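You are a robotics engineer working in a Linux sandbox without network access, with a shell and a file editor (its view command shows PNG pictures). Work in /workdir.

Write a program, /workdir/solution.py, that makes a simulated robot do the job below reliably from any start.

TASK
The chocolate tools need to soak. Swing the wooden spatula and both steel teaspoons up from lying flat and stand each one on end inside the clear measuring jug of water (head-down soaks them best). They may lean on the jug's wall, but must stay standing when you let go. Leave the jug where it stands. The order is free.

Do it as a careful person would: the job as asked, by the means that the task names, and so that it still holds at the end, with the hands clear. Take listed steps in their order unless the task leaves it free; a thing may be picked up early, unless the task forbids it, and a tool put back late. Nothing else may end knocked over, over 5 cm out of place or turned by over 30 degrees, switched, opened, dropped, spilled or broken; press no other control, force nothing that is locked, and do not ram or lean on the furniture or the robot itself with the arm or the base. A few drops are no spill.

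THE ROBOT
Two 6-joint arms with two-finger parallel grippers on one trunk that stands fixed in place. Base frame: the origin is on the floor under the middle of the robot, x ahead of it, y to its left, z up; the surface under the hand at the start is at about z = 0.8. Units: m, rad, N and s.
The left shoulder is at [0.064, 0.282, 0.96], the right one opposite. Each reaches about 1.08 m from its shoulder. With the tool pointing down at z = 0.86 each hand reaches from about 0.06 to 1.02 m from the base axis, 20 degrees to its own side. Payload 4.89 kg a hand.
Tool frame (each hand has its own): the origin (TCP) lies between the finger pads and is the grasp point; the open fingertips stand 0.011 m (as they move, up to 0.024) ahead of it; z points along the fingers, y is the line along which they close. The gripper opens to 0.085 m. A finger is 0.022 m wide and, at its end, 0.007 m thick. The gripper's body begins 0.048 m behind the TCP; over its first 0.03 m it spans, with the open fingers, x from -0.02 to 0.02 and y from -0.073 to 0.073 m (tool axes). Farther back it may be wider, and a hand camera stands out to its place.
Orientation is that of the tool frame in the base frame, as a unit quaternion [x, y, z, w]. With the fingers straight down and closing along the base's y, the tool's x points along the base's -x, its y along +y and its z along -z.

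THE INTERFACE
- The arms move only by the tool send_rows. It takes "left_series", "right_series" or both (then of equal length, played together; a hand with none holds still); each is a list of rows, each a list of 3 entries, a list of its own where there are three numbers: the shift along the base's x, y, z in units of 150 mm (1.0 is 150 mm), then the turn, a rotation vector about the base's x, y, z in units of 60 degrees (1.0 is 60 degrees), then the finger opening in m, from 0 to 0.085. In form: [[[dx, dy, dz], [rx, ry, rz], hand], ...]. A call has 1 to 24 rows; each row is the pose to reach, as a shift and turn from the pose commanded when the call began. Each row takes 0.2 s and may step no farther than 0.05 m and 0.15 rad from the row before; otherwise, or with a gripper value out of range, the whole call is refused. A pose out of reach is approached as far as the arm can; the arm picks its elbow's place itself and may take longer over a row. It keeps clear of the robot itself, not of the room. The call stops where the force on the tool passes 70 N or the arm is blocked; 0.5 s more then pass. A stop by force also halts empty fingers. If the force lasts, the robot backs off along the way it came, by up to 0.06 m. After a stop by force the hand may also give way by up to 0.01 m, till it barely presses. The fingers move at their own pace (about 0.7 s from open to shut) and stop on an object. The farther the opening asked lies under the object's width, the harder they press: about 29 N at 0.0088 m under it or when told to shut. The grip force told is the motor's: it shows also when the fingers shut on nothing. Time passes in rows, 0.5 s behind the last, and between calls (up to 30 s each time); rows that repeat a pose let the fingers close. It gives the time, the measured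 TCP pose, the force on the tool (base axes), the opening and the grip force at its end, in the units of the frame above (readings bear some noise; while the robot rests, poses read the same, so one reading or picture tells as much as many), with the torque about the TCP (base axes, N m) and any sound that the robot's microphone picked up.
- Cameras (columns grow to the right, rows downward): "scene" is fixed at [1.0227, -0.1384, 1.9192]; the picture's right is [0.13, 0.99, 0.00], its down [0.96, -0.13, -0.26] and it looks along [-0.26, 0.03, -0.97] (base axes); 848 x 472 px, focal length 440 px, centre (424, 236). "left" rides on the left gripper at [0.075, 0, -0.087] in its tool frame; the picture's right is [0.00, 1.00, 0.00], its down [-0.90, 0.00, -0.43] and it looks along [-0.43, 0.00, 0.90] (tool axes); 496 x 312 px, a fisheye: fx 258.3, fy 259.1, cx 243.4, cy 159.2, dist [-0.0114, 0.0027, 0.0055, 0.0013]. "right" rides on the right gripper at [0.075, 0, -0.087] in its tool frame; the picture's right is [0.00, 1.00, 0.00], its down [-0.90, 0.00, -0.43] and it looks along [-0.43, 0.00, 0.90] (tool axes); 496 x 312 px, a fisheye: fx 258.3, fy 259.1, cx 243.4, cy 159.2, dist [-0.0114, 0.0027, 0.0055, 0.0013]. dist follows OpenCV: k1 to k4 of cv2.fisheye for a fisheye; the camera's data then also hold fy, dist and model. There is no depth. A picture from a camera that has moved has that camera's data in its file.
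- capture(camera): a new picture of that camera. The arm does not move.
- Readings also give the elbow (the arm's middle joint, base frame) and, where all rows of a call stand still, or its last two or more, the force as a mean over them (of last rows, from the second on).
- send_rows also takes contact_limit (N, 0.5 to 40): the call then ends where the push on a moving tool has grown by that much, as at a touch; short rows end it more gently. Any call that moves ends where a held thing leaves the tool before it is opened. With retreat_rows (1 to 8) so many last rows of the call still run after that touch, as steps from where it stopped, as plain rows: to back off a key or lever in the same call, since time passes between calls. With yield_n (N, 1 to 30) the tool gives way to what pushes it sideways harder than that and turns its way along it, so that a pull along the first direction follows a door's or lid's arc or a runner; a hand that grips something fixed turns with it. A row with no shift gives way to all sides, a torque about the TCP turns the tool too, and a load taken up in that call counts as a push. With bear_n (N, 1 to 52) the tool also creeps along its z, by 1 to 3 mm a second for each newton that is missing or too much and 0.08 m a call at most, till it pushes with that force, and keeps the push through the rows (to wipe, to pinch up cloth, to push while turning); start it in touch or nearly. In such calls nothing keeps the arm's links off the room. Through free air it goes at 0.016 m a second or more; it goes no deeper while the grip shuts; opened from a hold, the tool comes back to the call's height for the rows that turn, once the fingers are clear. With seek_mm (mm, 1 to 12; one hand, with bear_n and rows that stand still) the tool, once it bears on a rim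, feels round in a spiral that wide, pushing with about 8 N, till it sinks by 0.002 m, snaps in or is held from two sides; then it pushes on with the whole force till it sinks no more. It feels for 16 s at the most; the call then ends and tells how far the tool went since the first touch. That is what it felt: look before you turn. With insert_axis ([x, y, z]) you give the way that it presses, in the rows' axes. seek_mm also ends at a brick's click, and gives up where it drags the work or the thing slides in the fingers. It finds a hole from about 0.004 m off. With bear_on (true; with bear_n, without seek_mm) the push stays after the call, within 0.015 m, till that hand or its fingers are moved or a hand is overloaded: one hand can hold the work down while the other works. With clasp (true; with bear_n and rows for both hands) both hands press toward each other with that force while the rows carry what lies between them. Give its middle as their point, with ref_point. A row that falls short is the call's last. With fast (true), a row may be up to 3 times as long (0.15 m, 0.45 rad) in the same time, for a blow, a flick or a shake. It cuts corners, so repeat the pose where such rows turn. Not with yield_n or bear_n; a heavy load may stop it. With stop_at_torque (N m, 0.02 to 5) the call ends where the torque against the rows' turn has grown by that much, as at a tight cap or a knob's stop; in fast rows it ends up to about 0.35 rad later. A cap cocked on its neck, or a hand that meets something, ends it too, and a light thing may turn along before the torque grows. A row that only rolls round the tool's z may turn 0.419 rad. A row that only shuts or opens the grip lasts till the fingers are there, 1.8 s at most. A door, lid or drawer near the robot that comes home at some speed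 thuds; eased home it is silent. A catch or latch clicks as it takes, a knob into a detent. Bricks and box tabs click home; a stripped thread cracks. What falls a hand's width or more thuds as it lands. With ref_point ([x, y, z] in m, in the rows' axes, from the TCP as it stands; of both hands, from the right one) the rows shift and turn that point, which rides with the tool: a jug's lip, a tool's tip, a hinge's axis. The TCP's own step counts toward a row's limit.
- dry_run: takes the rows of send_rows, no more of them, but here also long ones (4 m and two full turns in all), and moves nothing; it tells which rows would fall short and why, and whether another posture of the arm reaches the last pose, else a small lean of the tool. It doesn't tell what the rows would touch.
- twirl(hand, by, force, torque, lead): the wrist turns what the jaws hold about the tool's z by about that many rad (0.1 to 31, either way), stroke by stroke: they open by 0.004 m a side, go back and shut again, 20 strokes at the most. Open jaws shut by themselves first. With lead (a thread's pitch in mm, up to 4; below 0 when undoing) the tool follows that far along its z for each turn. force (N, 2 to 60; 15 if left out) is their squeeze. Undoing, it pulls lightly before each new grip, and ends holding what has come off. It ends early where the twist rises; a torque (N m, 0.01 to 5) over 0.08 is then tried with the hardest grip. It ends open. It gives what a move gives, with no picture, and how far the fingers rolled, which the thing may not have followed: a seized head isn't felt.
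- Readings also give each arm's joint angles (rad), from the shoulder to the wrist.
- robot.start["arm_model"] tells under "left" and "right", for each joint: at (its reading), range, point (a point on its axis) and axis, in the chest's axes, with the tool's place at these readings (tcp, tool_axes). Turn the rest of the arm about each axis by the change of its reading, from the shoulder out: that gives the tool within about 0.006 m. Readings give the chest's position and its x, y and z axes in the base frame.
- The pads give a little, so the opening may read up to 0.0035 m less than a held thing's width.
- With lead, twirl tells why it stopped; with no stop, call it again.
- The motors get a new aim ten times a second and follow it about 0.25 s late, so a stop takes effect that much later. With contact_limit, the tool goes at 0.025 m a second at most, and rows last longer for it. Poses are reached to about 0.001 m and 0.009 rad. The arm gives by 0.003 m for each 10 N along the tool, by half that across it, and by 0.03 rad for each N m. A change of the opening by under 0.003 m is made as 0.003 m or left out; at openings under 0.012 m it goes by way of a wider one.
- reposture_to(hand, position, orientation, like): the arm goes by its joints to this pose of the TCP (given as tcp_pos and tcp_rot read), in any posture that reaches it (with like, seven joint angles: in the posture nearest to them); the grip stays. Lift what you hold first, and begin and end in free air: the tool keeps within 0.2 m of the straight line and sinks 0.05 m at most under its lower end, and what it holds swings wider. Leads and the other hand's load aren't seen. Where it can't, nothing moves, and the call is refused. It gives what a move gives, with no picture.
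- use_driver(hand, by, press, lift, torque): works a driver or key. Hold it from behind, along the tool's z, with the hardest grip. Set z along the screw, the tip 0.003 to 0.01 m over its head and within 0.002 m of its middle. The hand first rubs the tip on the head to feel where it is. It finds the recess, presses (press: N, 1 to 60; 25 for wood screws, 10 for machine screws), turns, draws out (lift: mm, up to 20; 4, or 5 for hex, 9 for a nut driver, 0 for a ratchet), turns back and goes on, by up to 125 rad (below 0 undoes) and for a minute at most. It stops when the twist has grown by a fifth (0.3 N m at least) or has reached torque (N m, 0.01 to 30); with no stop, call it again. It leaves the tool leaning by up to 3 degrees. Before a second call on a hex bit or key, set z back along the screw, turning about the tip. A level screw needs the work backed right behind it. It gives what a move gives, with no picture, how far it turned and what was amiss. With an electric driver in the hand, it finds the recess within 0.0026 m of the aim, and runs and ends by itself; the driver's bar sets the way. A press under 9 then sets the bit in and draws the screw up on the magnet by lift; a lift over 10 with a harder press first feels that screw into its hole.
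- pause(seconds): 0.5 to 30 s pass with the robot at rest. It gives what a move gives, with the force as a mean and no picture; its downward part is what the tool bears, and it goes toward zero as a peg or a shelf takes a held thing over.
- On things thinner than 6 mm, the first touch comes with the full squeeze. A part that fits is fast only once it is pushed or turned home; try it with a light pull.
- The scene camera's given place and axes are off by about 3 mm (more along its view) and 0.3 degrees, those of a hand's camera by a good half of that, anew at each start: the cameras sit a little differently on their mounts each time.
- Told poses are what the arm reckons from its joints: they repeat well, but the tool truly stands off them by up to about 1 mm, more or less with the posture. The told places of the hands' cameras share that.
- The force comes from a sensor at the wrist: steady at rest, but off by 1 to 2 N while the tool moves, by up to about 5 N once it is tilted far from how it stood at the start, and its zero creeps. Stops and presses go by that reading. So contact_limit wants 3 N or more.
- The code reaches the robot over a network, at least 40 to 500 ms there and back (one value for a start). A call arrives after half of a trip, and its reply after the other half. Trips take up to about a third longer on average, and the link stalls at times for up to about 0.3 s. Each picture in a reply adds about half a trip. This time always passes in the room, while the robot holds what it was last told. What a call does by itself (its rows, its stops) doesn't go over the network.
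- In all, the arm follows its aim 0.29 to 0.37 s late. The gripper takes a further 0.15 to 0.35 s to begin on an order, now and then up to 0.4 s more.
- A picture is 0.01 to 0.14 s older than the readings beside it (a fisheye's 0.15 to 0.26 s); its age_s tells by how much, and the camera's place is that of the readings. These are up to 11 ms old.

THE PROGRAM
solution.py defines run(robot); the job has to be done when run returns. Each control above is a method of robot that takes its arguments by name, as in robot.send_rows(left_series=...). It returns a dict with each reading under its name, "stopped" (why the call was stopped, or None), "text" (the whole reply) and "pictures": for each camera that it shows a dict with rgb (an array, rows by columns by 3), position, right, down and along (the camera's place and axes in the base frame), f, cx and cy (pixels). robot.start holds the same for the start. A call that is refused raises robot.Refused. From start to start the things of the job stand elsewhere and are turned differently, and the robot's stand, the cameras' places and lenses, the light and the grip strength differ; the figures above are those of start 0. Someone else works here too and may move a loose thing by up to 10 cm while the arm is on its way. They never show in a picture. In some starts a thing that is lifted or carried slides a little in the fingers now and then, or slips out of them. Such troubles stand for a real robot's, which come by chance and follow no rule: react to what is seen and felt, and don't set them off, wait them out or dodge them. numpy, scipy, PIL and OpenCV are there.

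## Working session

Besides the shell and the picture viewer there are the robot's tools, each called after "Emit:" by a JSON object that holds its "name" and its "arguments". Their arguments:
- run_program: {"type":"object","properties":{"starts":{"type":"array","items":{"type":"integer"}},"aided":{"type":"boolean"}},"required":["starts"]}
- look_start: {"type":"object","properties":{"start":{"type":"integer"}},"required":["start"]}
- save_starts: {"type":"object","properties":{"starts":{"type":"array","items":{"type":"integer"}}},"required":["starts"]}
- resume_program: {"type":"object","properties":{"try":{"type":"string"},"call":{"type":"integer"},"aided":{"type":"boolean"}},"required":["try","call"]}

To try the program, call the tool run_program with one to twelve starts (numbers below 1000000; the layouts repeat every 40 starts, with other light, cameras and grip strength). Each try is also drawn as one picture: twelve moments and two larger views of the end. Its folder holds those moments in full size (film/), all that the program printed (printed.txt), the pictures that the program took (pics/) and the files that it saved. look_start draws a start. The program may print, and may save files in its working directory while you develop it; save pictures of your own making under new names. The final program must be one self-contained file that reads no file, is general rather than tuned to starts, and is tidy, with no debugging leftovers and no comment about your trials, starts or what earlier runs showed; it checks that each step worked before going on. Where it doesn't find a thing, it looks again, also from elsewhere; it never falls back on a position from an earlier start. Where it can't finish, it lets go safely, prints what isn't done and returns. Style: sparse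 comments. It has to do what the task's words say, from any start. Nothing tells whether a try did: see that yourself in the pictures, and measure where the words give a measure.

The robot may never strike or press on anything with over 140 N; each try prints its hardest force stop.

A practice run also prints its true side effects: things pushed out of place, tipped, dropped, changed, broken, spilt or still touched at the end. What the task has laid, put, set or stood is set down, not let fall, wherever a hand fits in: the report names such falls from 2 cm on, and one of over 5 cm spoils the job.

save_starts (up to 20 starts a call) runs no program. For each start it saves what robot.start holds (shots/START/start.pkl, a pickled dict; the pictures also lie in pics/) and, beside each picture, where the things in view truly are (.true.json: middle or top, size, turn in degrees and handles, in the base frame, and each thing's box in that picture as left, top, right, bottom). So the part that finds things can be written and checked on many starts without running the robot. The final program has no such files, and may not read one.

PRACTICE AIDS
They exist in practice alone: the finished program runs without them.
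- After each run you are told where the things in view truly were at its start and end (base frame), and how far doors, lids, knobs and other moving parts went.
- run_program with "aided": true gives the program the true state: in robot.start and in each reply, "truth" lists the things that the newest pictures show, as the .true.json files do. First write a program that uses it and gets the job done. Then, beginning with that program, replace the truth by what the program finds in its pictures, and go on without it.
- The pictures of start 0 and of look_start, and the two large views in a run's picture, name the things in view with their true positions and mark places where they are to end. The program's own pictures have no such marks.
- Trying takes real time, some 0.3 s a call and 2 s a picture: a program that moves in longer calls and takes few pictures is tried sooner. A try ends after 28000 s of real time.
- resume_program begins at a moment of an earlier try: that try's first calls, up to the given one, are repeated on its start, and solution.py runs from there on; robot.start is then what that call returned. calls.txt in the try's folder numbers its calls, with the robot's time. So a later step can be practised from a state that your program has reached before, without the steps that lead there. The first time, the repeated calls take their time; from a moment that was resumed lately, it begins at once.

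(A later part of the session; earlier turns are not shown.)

View /workdir/dev/z.png

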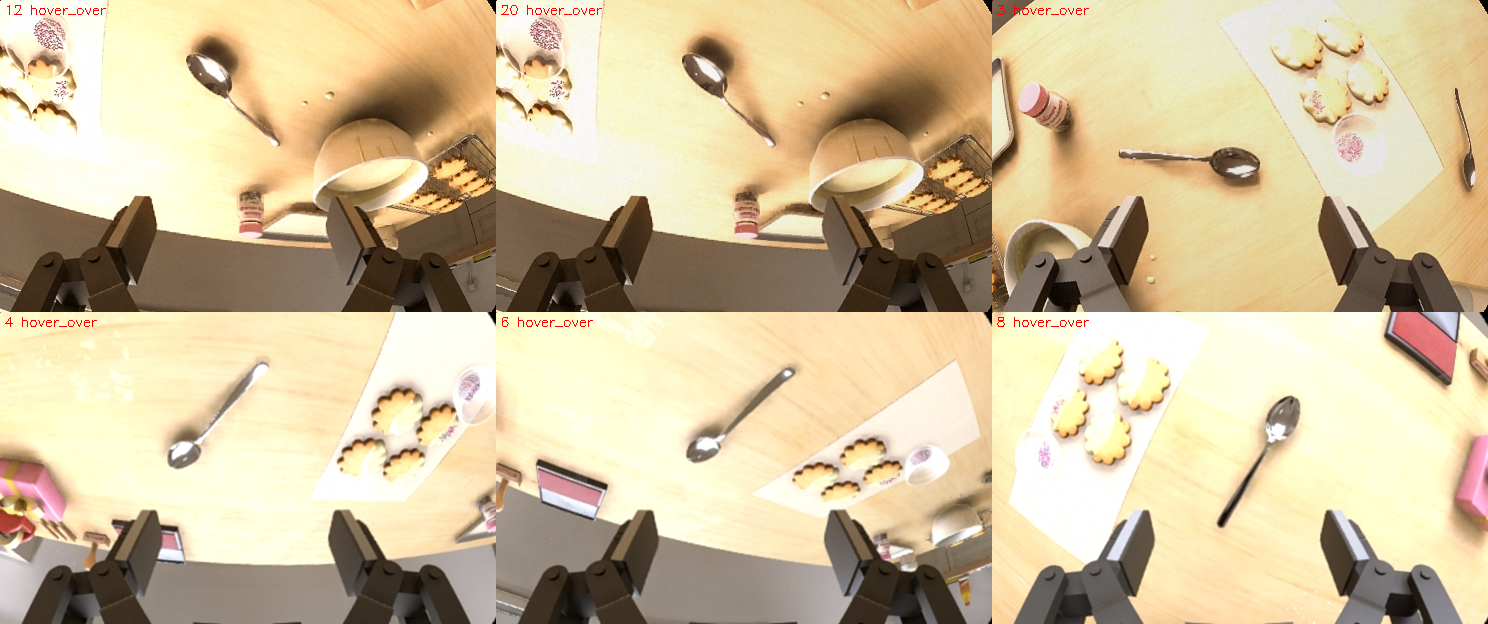

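```bash
cd /workdir/dev; wc -l src/*; cat build.sh; cat src/a_head.py; cat src/b_see.py
```

```text
  147 src/a_head.py
  267 src/b_see.py
  203 src/c_arm.py
  321 src/d_plan.py
  320 src/e_job.py
  120 src/z_debug.py
 1378 total
#!/bin/bash
cd /workdir/dev
if [ "$1" = final ]; then cat src/[a-y]_*.py > ../solution.py; else cat src/[a-z]_*.py > ../solution.py; fi
python -m py_compile ../solution.py && wc -l ../solution.py
"""Stand the wooden spatula and both teaspoons head-down in the measuring jug.

Each tool is pinched by its handle with the hand leaning toward the head, swung upright and
lowered until it touches the jug's floor. A tool that cannot be pinched that way where it
lies is first laid on a bare spot nearer the robot, or dragged a little with a fingertip.
"""
from collections import Counter
from contextlib import suppress
from dataclasses import dataclass
from functools import cache, partial
from itertools import chain, product

import cv2
import numpy as np
from scipy import ndimage
from scipy.spatial.transform import Rotation

UP = np.array([0.0, 0.0, 1.0])
TABLE = 0.8
COMPASS = np.radians(np.arange(0, 360, 3))

JUG_FLOOR, JUG_WATER, JUG_RIM = TABLE + 0.006, TABLE + 0.05, TABLE + 0.145
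BASE_RADIUS, WATER_RADIUS, RIM_RADIUS = 0.047, 0.049, 0.0595


def heading(angle):
    angle = np.asarray(angle, float)
    return np.stack([np.cos(angle), np.sin(angle), np.zeros_like(angle)], -1)


def bearing(vector):
    return np.arctan2(vector[..., 1], vector[..., 0])


def dot(a, b):
    return (a * b).sum(-1)


def unit(vector):
    return vector / np.linalg.norm(vector, axis=-1, keepdims=True)


def wrap(angle):
    return (angle + np.pi) % (2 * np.pi) - np.pi


def grid(*axes):
    return np.array(list(product(*axes)), float)


def span(half, step):
    return np.arange(-round(half / step), round(half / step) + 1) * step


def level_axes(yaw):
    along = heading(yaw)
    return np.stack([along, np.cross(UP, along), np.broadcast_to(UP, along.shape)], -1)


def carried(position, axes, points):
    """Points of a moving frame, for any number of its poses."""
    return np.asarray(position)[..., None, :] + points @ np.swapaxes(axes, -1, -2)


class Shape:
    """A flat-lying tool: half width and height along its axis, with the head toward +x."""

    def __init__(self, name, colour, trust, profile, parts):
        self.name, self.colour, self.trust, self.parts = name, colour, trust, parts
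        self.stations, self.widths, self.heights = np.array(profile).T / 1000
        self.end = self.stations[-1]
        self.tip = np.array([self.end, 0, self.heights[-1]])
        along = np.linspace(-self.end, self.end, round(2 * self.end / 0.01) + 1)
        self.points = np.array([[u, side * self.width(u), self.height(u)] for u in along for side in (-1, 1)])

    def width(self, u):
        return np.interp(u, self.stations, self.widths)

    def height(self, u):
        return np.interp(u, self.stations, self.heights)

    @cache
    def outline(self, start=-1, stop=1):
        """Evenly spaced points round the tool's edge, the edge's direction at each, and points just outside."""
        side = np.column_stack([self.stations, self.widths])
        corners = np.vstack([side, side[::-1] * [1, -1], side[:1]])
        way = np.concatenate([[0], np.cumsum(np.linalg.norm(np.diff(corners, axis=0), axis=1))])
        marks = np.linspace(0, way[-1], 160, endpoint=False)
        u, v = (np.interp(marks, way, c) for c in corners.T)
        angles = np.arctan2(np.roll(v, -1) - np.roll(v, 1), np.roll(u, -1) - np.roll(u, 1))
        keep = (u >= start) & (u < stop)
        points = np.column_stack([u, v, self.height(u)])[keep]
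        return points, angles[keep], points + 0.016 * heading(angles[keep] + np.pi / 2)

    @cache
    def patch(self, start, stop, blur):
        """Points on and around a stretch of the tool, and how far the tool covers each."""
        reach = self.width(np.linspace(start, stop, 20)).max() + 0.008
        u, v = grid(np.linspace(start, stop, 28), np.linspace(-reach, reach, 19)).T
        inside = np.minimum(self.width(u) - np.abs(v), self.end - np.abs(u))
        return np.column_stack([u, v, self.height(u)]), np.clip(0.5 + inside / blur, 0, 1)


SPOON = Shape("teaspoon", "steel", 0.6,
              [(-70, 2, 2), (-66, 4.5, 2), (-55, 4.6, 1), (-45, 4.4, 2), (-30, 3.7, 4.5), (-10, 2.7, 9),
               (10, 2, 12), (22, 2.3, 13), (27, 8, 12), (35, 13, 11), (45, 14.5, 11), (57, 12.5, 11),
               (66, 7, 11), (70, 1, 11)],
              [(-0.088, -0.035), (-0.035, 0.02), (0.018, 0.08)])
SPATULA = Shape("spatula", "red", 0.25,
                [(-148.5, 2, 7), (-143, 6.5, 7), (-135, 7.5, 7), (-125, 6.5, 7), (-115, 5, 6), (70, 5, 6),
                 (78, 7, 6), (100, 26, 6), (110, 28, 6), (143, 26, 6), (148.5, 15, 6)],
                [(-0.162, -0.06), (-0.06, 0.07), (0.07, 0.162)])


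@dataclass
class Lying:
    shape: Shape
    position: np.ndarray
    yaw: float
    score: float = 1.0

    @property
    def points(self):
        return carried(self.position, level_axes(self.yaw), self.shape.points)

    def covers(self, places, margin):
        x, y, _ = np.moveaxis((places - self.position) @ level_axes(self.yaw), -1, 0)
        return (np.abs(x) < self.shape.end + margin) & (np.abs(y) < self.shape.width(x) + margin)


@dataclass
class Standing:
    shape: Shape
    side: float
    seen: bool


@dataclass
class Jug:
    position: np.ndarray
    yaw: float
    score: float = 1.0


def apart(a, b):
    return np.linalg.norm(a.position - b.position)


# ---------------------------------------------------------------- seeing

def project(picture, points):
    """Pixel coordinates of base-frame points."""
    d = (points - picture["position"]) @ np.array([picture["right"], picture["down"], picture["along"]]).T
    if picture.get("model") == "fisheye":
        off = np.hypot(d[..., 0], d[..., 1]) + 1e-9
        angle = np.arctan2(off, d[..., 2])
        scale = angle * np.polyval([*picture["dist"][::-1], 1], angle ** 2) / off
    else:
        scale = 1 / np.maximum(d[..., 2], 1e-3)
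    return np.stack([picture["cx"] - 0.5 + picture["f"] * scale * d[..., 0],
                     picture["cy"] - 0.5 + picture.get("fy", picture["f"]) * scale * d[..., 1]], -1)


def pixels(image, uv, outside=0):
    uv = uv.astype(np.float32)
    return cv2.remap(image, uv[..., 0], uv[..., 1], cv2.INTER_LINEAR, borderValue=outside)


def silhouette(picture, centres, radii):
    """The pixels that these balls cover."""
    mask = np.zeros(picture["rgb"].shape[:2], np.uint8)
    depths = (centres - picture["position"]) @ np.array(picture["along"])
    for pixel, depth, radius in zip(project(picture, centres), depths, radii):
        if depth > 1.3 * radius:
            cv2.circle(mask, tuple(int(c) for c in pixel), int(picture["f"] * radius / depth) + 2, 1, -1)
    return mask > 0


def seen_from(picture, origin, axes):
    """The picture as if a tool at this pose lay flat at the origin of the table."""
    turned = {name: np.array(picture[name]) @ axes for name in ("right", "down", "along")}
    return {**picture, **turned, "position": (picture["position"] - origin) @ axes + TABLE * UP}


def correlation(values, model, shrink=0.01):
    """Row-wise correlation with a model over the values that are not NaN, shrunk where they vary little."""
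    seen = np.isfinite(values)
    count = np.maximum(seen.sum(-1, keepdims=True), 1)
    a = np.where(seen, values - np.nansum(values, -1, keepdims=True) / count, 0)
    b = seen * (model - (seen * model).sum(-1, keepdims=True) / count)
    spread = np.sqrt(((a * a).sum(-1) + shrink * count[..., 0]) * ((b * b).sum(-1) + 1e-6))
    return (a * b).sum(-1) / spread


def climb(score, start, steps, rounds):
    """Pattern search with shrinking steps."""
    best, steps = np.array(start, float), np.array(steps, float)
    pattern = grid(*[(-1, -0.5, 0, 0.5, 1)] * len(best))
    for _ in range(rounds):
        trials = best + pattern * steps
        values = score(trials)
        best, steps = trials[values.argmax()], steps * 0.6
    return best, values.max()


def channels(rgb):
    """Lightness, yellowness and redness."""
    r, g, b = np.moveaxis(np.log(rgb.astype(np.float32) + 8), -1, 0)
    return np.array([(r + g + b) / 3, (r + g) / 2 - b, r - g - 0.25 * (g - b)])


class TopView:
    """A picture laid flat on the table, with maps of its edges and of how it differs from bare wood."""

    def __init__(self, picture, low, high, cell):
        self.picture, self.low, self.cell = picture, np.array(low[:2], float), cell
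        self.camera = np.array(picture["position"])
        x, y = np.meshgrid(np.arange(low[0], high[0], cell), np.arange(low[1], high[1], cell), indexing="ij")
        self.places = np.stack([x, y, np.full_like(x, TABLE)], -1)
        self.pixel = max(cell, np.linalg.norm(self.places.mean((0, 1)) - self.camera) / picture["f"])
        uv = project(picture, self.places)
        self.seen = ndimage.binary_erosion(pixels(np.float32(~picture["hidden"]), uv) > 0.99, iterations=3)
        self.rgb = pixels(picture["rgb"], uv)
        self.colour = channels(self.rgb)
        wood = channels(self.background(0.11))
        self.light, self.yellow, self.red = self.colour - wood
        steel = np.maximum(-self.yellow / np.maximum(wood[1], 0.12), -1.1 * self.light - 0.15)
        self.maps = {"steel": self.masked(np.clip(steel, 0, 0.9)), "red": self.masked(np.clip(12 * self.red, -0.6, 1.2))}
        self.grey = self.masked(self.smooth(-self.colour[1] - 0.5 * self.colour[0], max(0.0015, self.pixel) / 2))
        self.edges = self.edge_field()
        self.busy = np.float32(np.clip(3 * np.maximum(np.abs(self.yellow), 0.4 * np.abs(self.light)) - 0.2, 0, 1) * self.seen)

    def masked(self, values):
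        return np.where(self.seen, values, np.nan).astype(np.float32)

    def smooth(self, values, size):
        return cv2.GaussianBlur(np.nan_to_num(values), (0, 0), size / self.cell)

    def background(self, size):
        step = max(1, round(size / self.cell / 30))
        small = self.rgb[::step, ::step].copy()
        seen = self.seen[::step, ::step]
        if seen.any():
            small[~seen] = np.median(small[seen], 0)
        return cv2.resize(cv2.medianBlur(small, round(size / self.cell / step) | 1), self.rgb.shape[1::-1])

    def edge_field(self):
        """Cosine and sine of twice the edge direction, faded where there is only grain."""
        gx, gy = np.gradient([weight * self.smooth(c, 0.5 * self.pixel)
                              for weight, c in zip((1, 1, 2), self.colour)], axis=(1, 2))
        xx, yy, xy = (self.smooth((a * b).sum(0), 0.6 * self.pixel) for a, b in ((gx, gx), (gy, gy), (gx, gy)))
        grain = np.percentile((xx + yy)[self.seen], 25) if self.seen.any() else 1.0
        return np.array([yy - xx, -2 * xy]) / (xx + yy + 5 * grain + 1e-12) * self.seen

    def on_table(self, points):
        """Where the camera sees these points against the table."""
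        ray = points - self.camera
        return self.camera[:2] + ray[..., :2] * (TABLE - self.camera[2]) / np.minimum(ray[..., 2:], -1e-3)

    def at(self, values, points, outside=np.nan):
        cells = ((self.on_table(points) - self.low) / self.cell)[..., ::-1]
        return pixels(values, cells.reshape(-1, cells.shape[-2], 2), outside).reshape(cells.shape[:-1])

    def edge_match(self, points, angles):
        cos, sin = (self.at(field.astype(np.float32), points, 0) for field in self.edges)
        return (cos * np.cos(2 * angles) + sin * np.sin(2 * angles)).mean(-1)

    def outline_search(self, points, angles, beside, yaws, count):
        """The best poses (x, y, yaw) of an outline anywhere in the view."""
        level, step = points[:, 2].mean(), round(0.004 / self.cell)
        scale = (self.camera[2] - TABLE) / (self.camera[2] - TABLE - level)
        fields = [self.smooth(field, 0.002)[::step, ::step].astype(np.float32) for field in self.edges]
        weights = np.concatenate([1.5 - np.cos(angles) ** 8, 0.7 * (np.cos(angles) ** 8 - 1.5)])
        points, angles = np.vstack([points, beside]), np.tile(angles, 2)
        half = int(np.linalg.norm(points[:, :2], axis=1).max() * scale / (step * self.cell)) + 2
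        best, best_yaw = np.full(fields[0].shape, -np.inf), np.zeros(fields[0].shape)
        for yaw in yaws:
            cells = np.rint((points @ level_axes(yaw).T)[:, :2] * scale / (step * self.cell)).astype(int) + half
            score = 0
            for field, wave in zip(fields, (np.cos, np.sin)):
                kernel = np.zeros((2 * half + 1, 2 * half + 1), np.float32)
                np.add.at(kernel, tuple(cells.T), wave(2 * (angles + yaw)) * weights)
                score = score + cv2.filter2D(field, -1, kernel, borderType=cv2.BORDER_CONSTANT)
            best_yaw[score > best] = yaw
            best = np.maximum(best, score)
        top = best == ndimage.maximum_filter(best, 7)
        order = np.argsort(-best[top])[:count]
        places = self.camera[:2] + (self.places[::step, ::step][top][order, :2] - self.camera[:2]) / scale
        return np.column_stack([places, best_yaw[top][order]])

    def part_match(self, shape, part, position, axes, unseen):
        """How well a stretch of a tool shows at each of these poses; what is out of view counts as given."""
        (edge, angles, beside), (patch, cover) = shape.outline(*part), shape.patch(*part, 1.7 * self.pixel)
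        colours = self.at(self.maps[shape.colour], carried(position, axes, patch))
        share = np.isfinite(colours).mean(-1)
        edges = self.edge_match(carried(position, axes, edge), angles + bearing(axes[..., 0])[:, None])
        match = ((1 - shape.trust) * np.minimum(edges / np.maximum(share, 0.3), 1) + shape.trust * correlation(colours, cover)
                 - 0.4 * self.at(self.busy, carried(position, axes, beside), 0.3).mean(-1))
        weight = np.minimum(1, 1.6 * share)
        return weight * match + (1 - weight) * unseen

    def tool_match(self, shape, poses):
        frames = np.column_stack([poses[:, :2], np.full(len(poses), TABLE)]), level_axes(poses[:, 2])
        each = [self.part_match(shape, part, *frames, unseen) for part, unseen in zip(shape.parts, (0.3, 0.3, 0.0))]
        return 0.35 * np.mean(each, 0) + 0.35 * np.min(each, 0) + 0.3 * each[-1]

    def find_tools(self, shape, count=80):
        """Tools of one shape, the best match first."""
        score = partial(self.tool_match, shape)
        poses = self.outline_search(*shape.outline(), np.arange(0, 2 * np.pi, 0.007 / shape.end), count)
        nudges = grid((0,), (-0.002, 0, 0.002), np.array([-0.0025, 0, 0.0025, np.pi * shape.end]) / shape.end)
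        trials = np.array([pose + np.column_stack([nudges[:, 1:2] * heading(pose[2] + np.pi / 2)[:2], nudges[:, 2]])
                           for pose in poses])
        values = np.array([score(trial) for trial in trials])
        found = []
        for i in np.argsort(-values.max(1))[:8]:
            pose = trials[i, values[i].argmax()]
            pose, value = climb(score, pose, (0.005, 0.005, 0.004 / shape.end), 5)
            found.append(Lying(shape, np.array([*pose[:2], TABLE]), wrap(pose[2]), value))
        found.sort(key=lambda tool: -tool.score)
        return [tool for i, tool in enumerate(found) if all(apart(tool, other) > 0.02 for other in found[:i])]

    def find_slip(self, shape, station):
        """How far a tool that should lie at the origin has slid toward its head and pivoted about a station."""
        def score(trials):
            slide, pivot, yaw = trials.T
            axes = Rotation.from_euler("ZY", np.column_stack([yaw, pivot])).as_matrix()
            position = [station, 0, TABLE] + (slide - station)[:, None] * axes[..., 0]
            match = self.part_match(shape, shape.parts[-1], position, axes, 0.2)
            return match - 2000 * slide ** 2 - 0.3 * np.abs(pivot) - 5 * yaw ** 2

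        trials = grid((0,), np.radians(range(-6, 19)), np.radians((-2, 0, 2)))
        return climb(score, trials[score(trials).argmax()], (0.004, 0.02, 0.02), 4)[0][:2]

    def circle_match(self, places, radius, level, contrast):
        """How clearly a level circle shows about each place, greyer inside than out."""
        angles = np.linspace(0, 2 * np.pi, 90, endpoint=False)
        ring, width = heading(angles), max(0.0015, self.pixel)
        centre = np.column_stack([places, np.full(len(places), level)])[:, None]
        inner, outer = (self.at(self.grey, centre + ring * (radius + side * width)) for side in (-1, 1))
        step = np.nan_to_num(np.tanh((inner - outer) / contrast)).mean(1)
        return (step + self.edge_match(centre + ring * radius, angles + np.pi / 2)) / 2

    def water_match(self, places):
        return self.circle_match(places, WATER_RADIUS, JUG_WATER, 0.1)

    def shows_water(self, place):
        """Whether the water's edge shows about a place, as far as it lies in view."""
        edge = place + WATER_RADIUS * heading(COMPASS) + (JUG_WATER - TABLE) * UP
        in_view = np.isfinite(self.at(self.grey, edge)).mean()
        return climb(self.water_match, place[:2], (0.005, 0.005), 4)[1] >= 0.26 * in_view

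    def find_jug(self):
        """The place at which both the water's edge and the rim show best."""
        def score(places):
            water, rim = self.water_match(places), self.circle_match(places, RIM_RADIUS, JUG_RIM, 0.05)
            return 0.4 * water + 0.2 * rim + 0.4 * np.minimum(water, rim)

        angles = np.linspace(0, 2 * np.pi, 90, endpoint=False)
        edge = heading(angles) * WATER_RADIUS + (JUG_WATER - TABLE) * UP
        places = self.outline_search(edge, angles + np.pi / 2, edge - 0.025 * heading(angles), [0], 40)[:, :2]
        place, value = max((climb(score, place, (0.006, 0.006), 5) for place in places[np.argsort(-score(places))[:6]]),
                           key=lambda found: found[1])
        position = np.array([*place, TABLE])
        return Jug(position, self.handle_yaw(position), value)

    def behind(self, jug, points, radius):
        """Which of these places on the table the jug covers in the picture."""
        centres = self.on_table(jug.position + np.linspace(0, JUG_RIM - TABLE, 4)[:, None] * UP)
        return np.linalg.norm(points[..., None, :2] - centres, axis=-1).min(-1) < radius

    def handle_yaw(self, position):
        """The direction in which the jug's handle shows best as a bar with two edges."""
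        bar = np.array([[r, 0, 0.132] for r in np.arange(0.066, 0.094, 0.002)])
        strip = [carried(position, level_axes(COMPASS), bar + [0, v, 0]) for v in (-0.015, -0.009, 0, 0.009, 0.015)]
        grey = self.masked(self.smooth(-self.colour[1], 0.0025))
        left, middle, right = (self.at(grey, points) for points in strip[::2])
        paler = np.nan_to_num(np.tanh((2 * middle - left - right - 0.7 * np.abs(left - right)) / 0.15)).mean(1)
        edges = np.minimum(*(self.edge_match(points, COMPASS[:, None]) for points in strip[1::2]))
        return COMPASS[np.argmax(paler + edges)]

    def find_standing(self, shape, jug, sides):
        """The side on which a handle shows best as it leans from the jug's floor to its wall, and the match."""
        def score(trials):
            out, across, side = trials.T[..., None]
            foot = out[..., None] * heading(side) + across[..., None] * heading(side + np.pi / 2)
            way = (RIM_RADIUS - 0.006) * heading(side) - foot
            way[..., 2] = np.sqrt(np.minimum(4 * shape.end ** 2 - dot(way, way), (JUG_RIM - JUG_FLOOR) ** 2))
            length = np.linspace(shape.end - shape.parts[-1][0], 0.135, 20)[:, None]
            middle = jug.position + (JUG_FLOOR - TABLE) * UP + foot + length * unit(way)
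            wide = shape.width(shape.end - length) * unit(np.cross(way, UP))
            angles = bearing(np.gradient(self.on_table(middle), axis=1))
            edges = [self.edge_match(middle + sign * wide, angles) for sign in (-1, 1)]
            return (np.min(edges, 0) + np.mean(edges, 0)) / 2

        trials = grid((-0.035, -0.015, 0.005, 0.02), span(0.03, 0.003), sides)
        best, value = climb(score, trials[score(trials).argmax()], (0.005, 0.0015, 0.01), 3)
        return best[2], value

    def front_edge(self, before):
        """The table's near edge: the clearest long step from floor to wood in front of a given x."""
        step = np.diff(self.smooth(self.colour[0] + 2 * self.colour[1], 0.003), axis=0)
        step = np.sort(np.where(self.seen[1:] & self.seen[:-1], np.abs(step), 0), axis=1)
        strength = step[:, step.shape[1] // 2:step.shape[1] * 3 // 4].mean(1)
        x = self.places[1:, 0, 0]
        return x[np.where(x < before - 0.04, strength, -1).argmax()]

    def clutter(self):
        """Places that are not bare wood."""
        light, yellow, red = self.colour - channels(self.background(0.3))
        odd = ((np.abs(self.yellow) > 0.13) | (np.abs(self.light) > 0.22) | (np.abs(self.red) > 0.08)
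               | (yellow < -0.2) | (light < -0.5))
        return ndimage.binary_closing(odd & self.seen, iterations=2)
```

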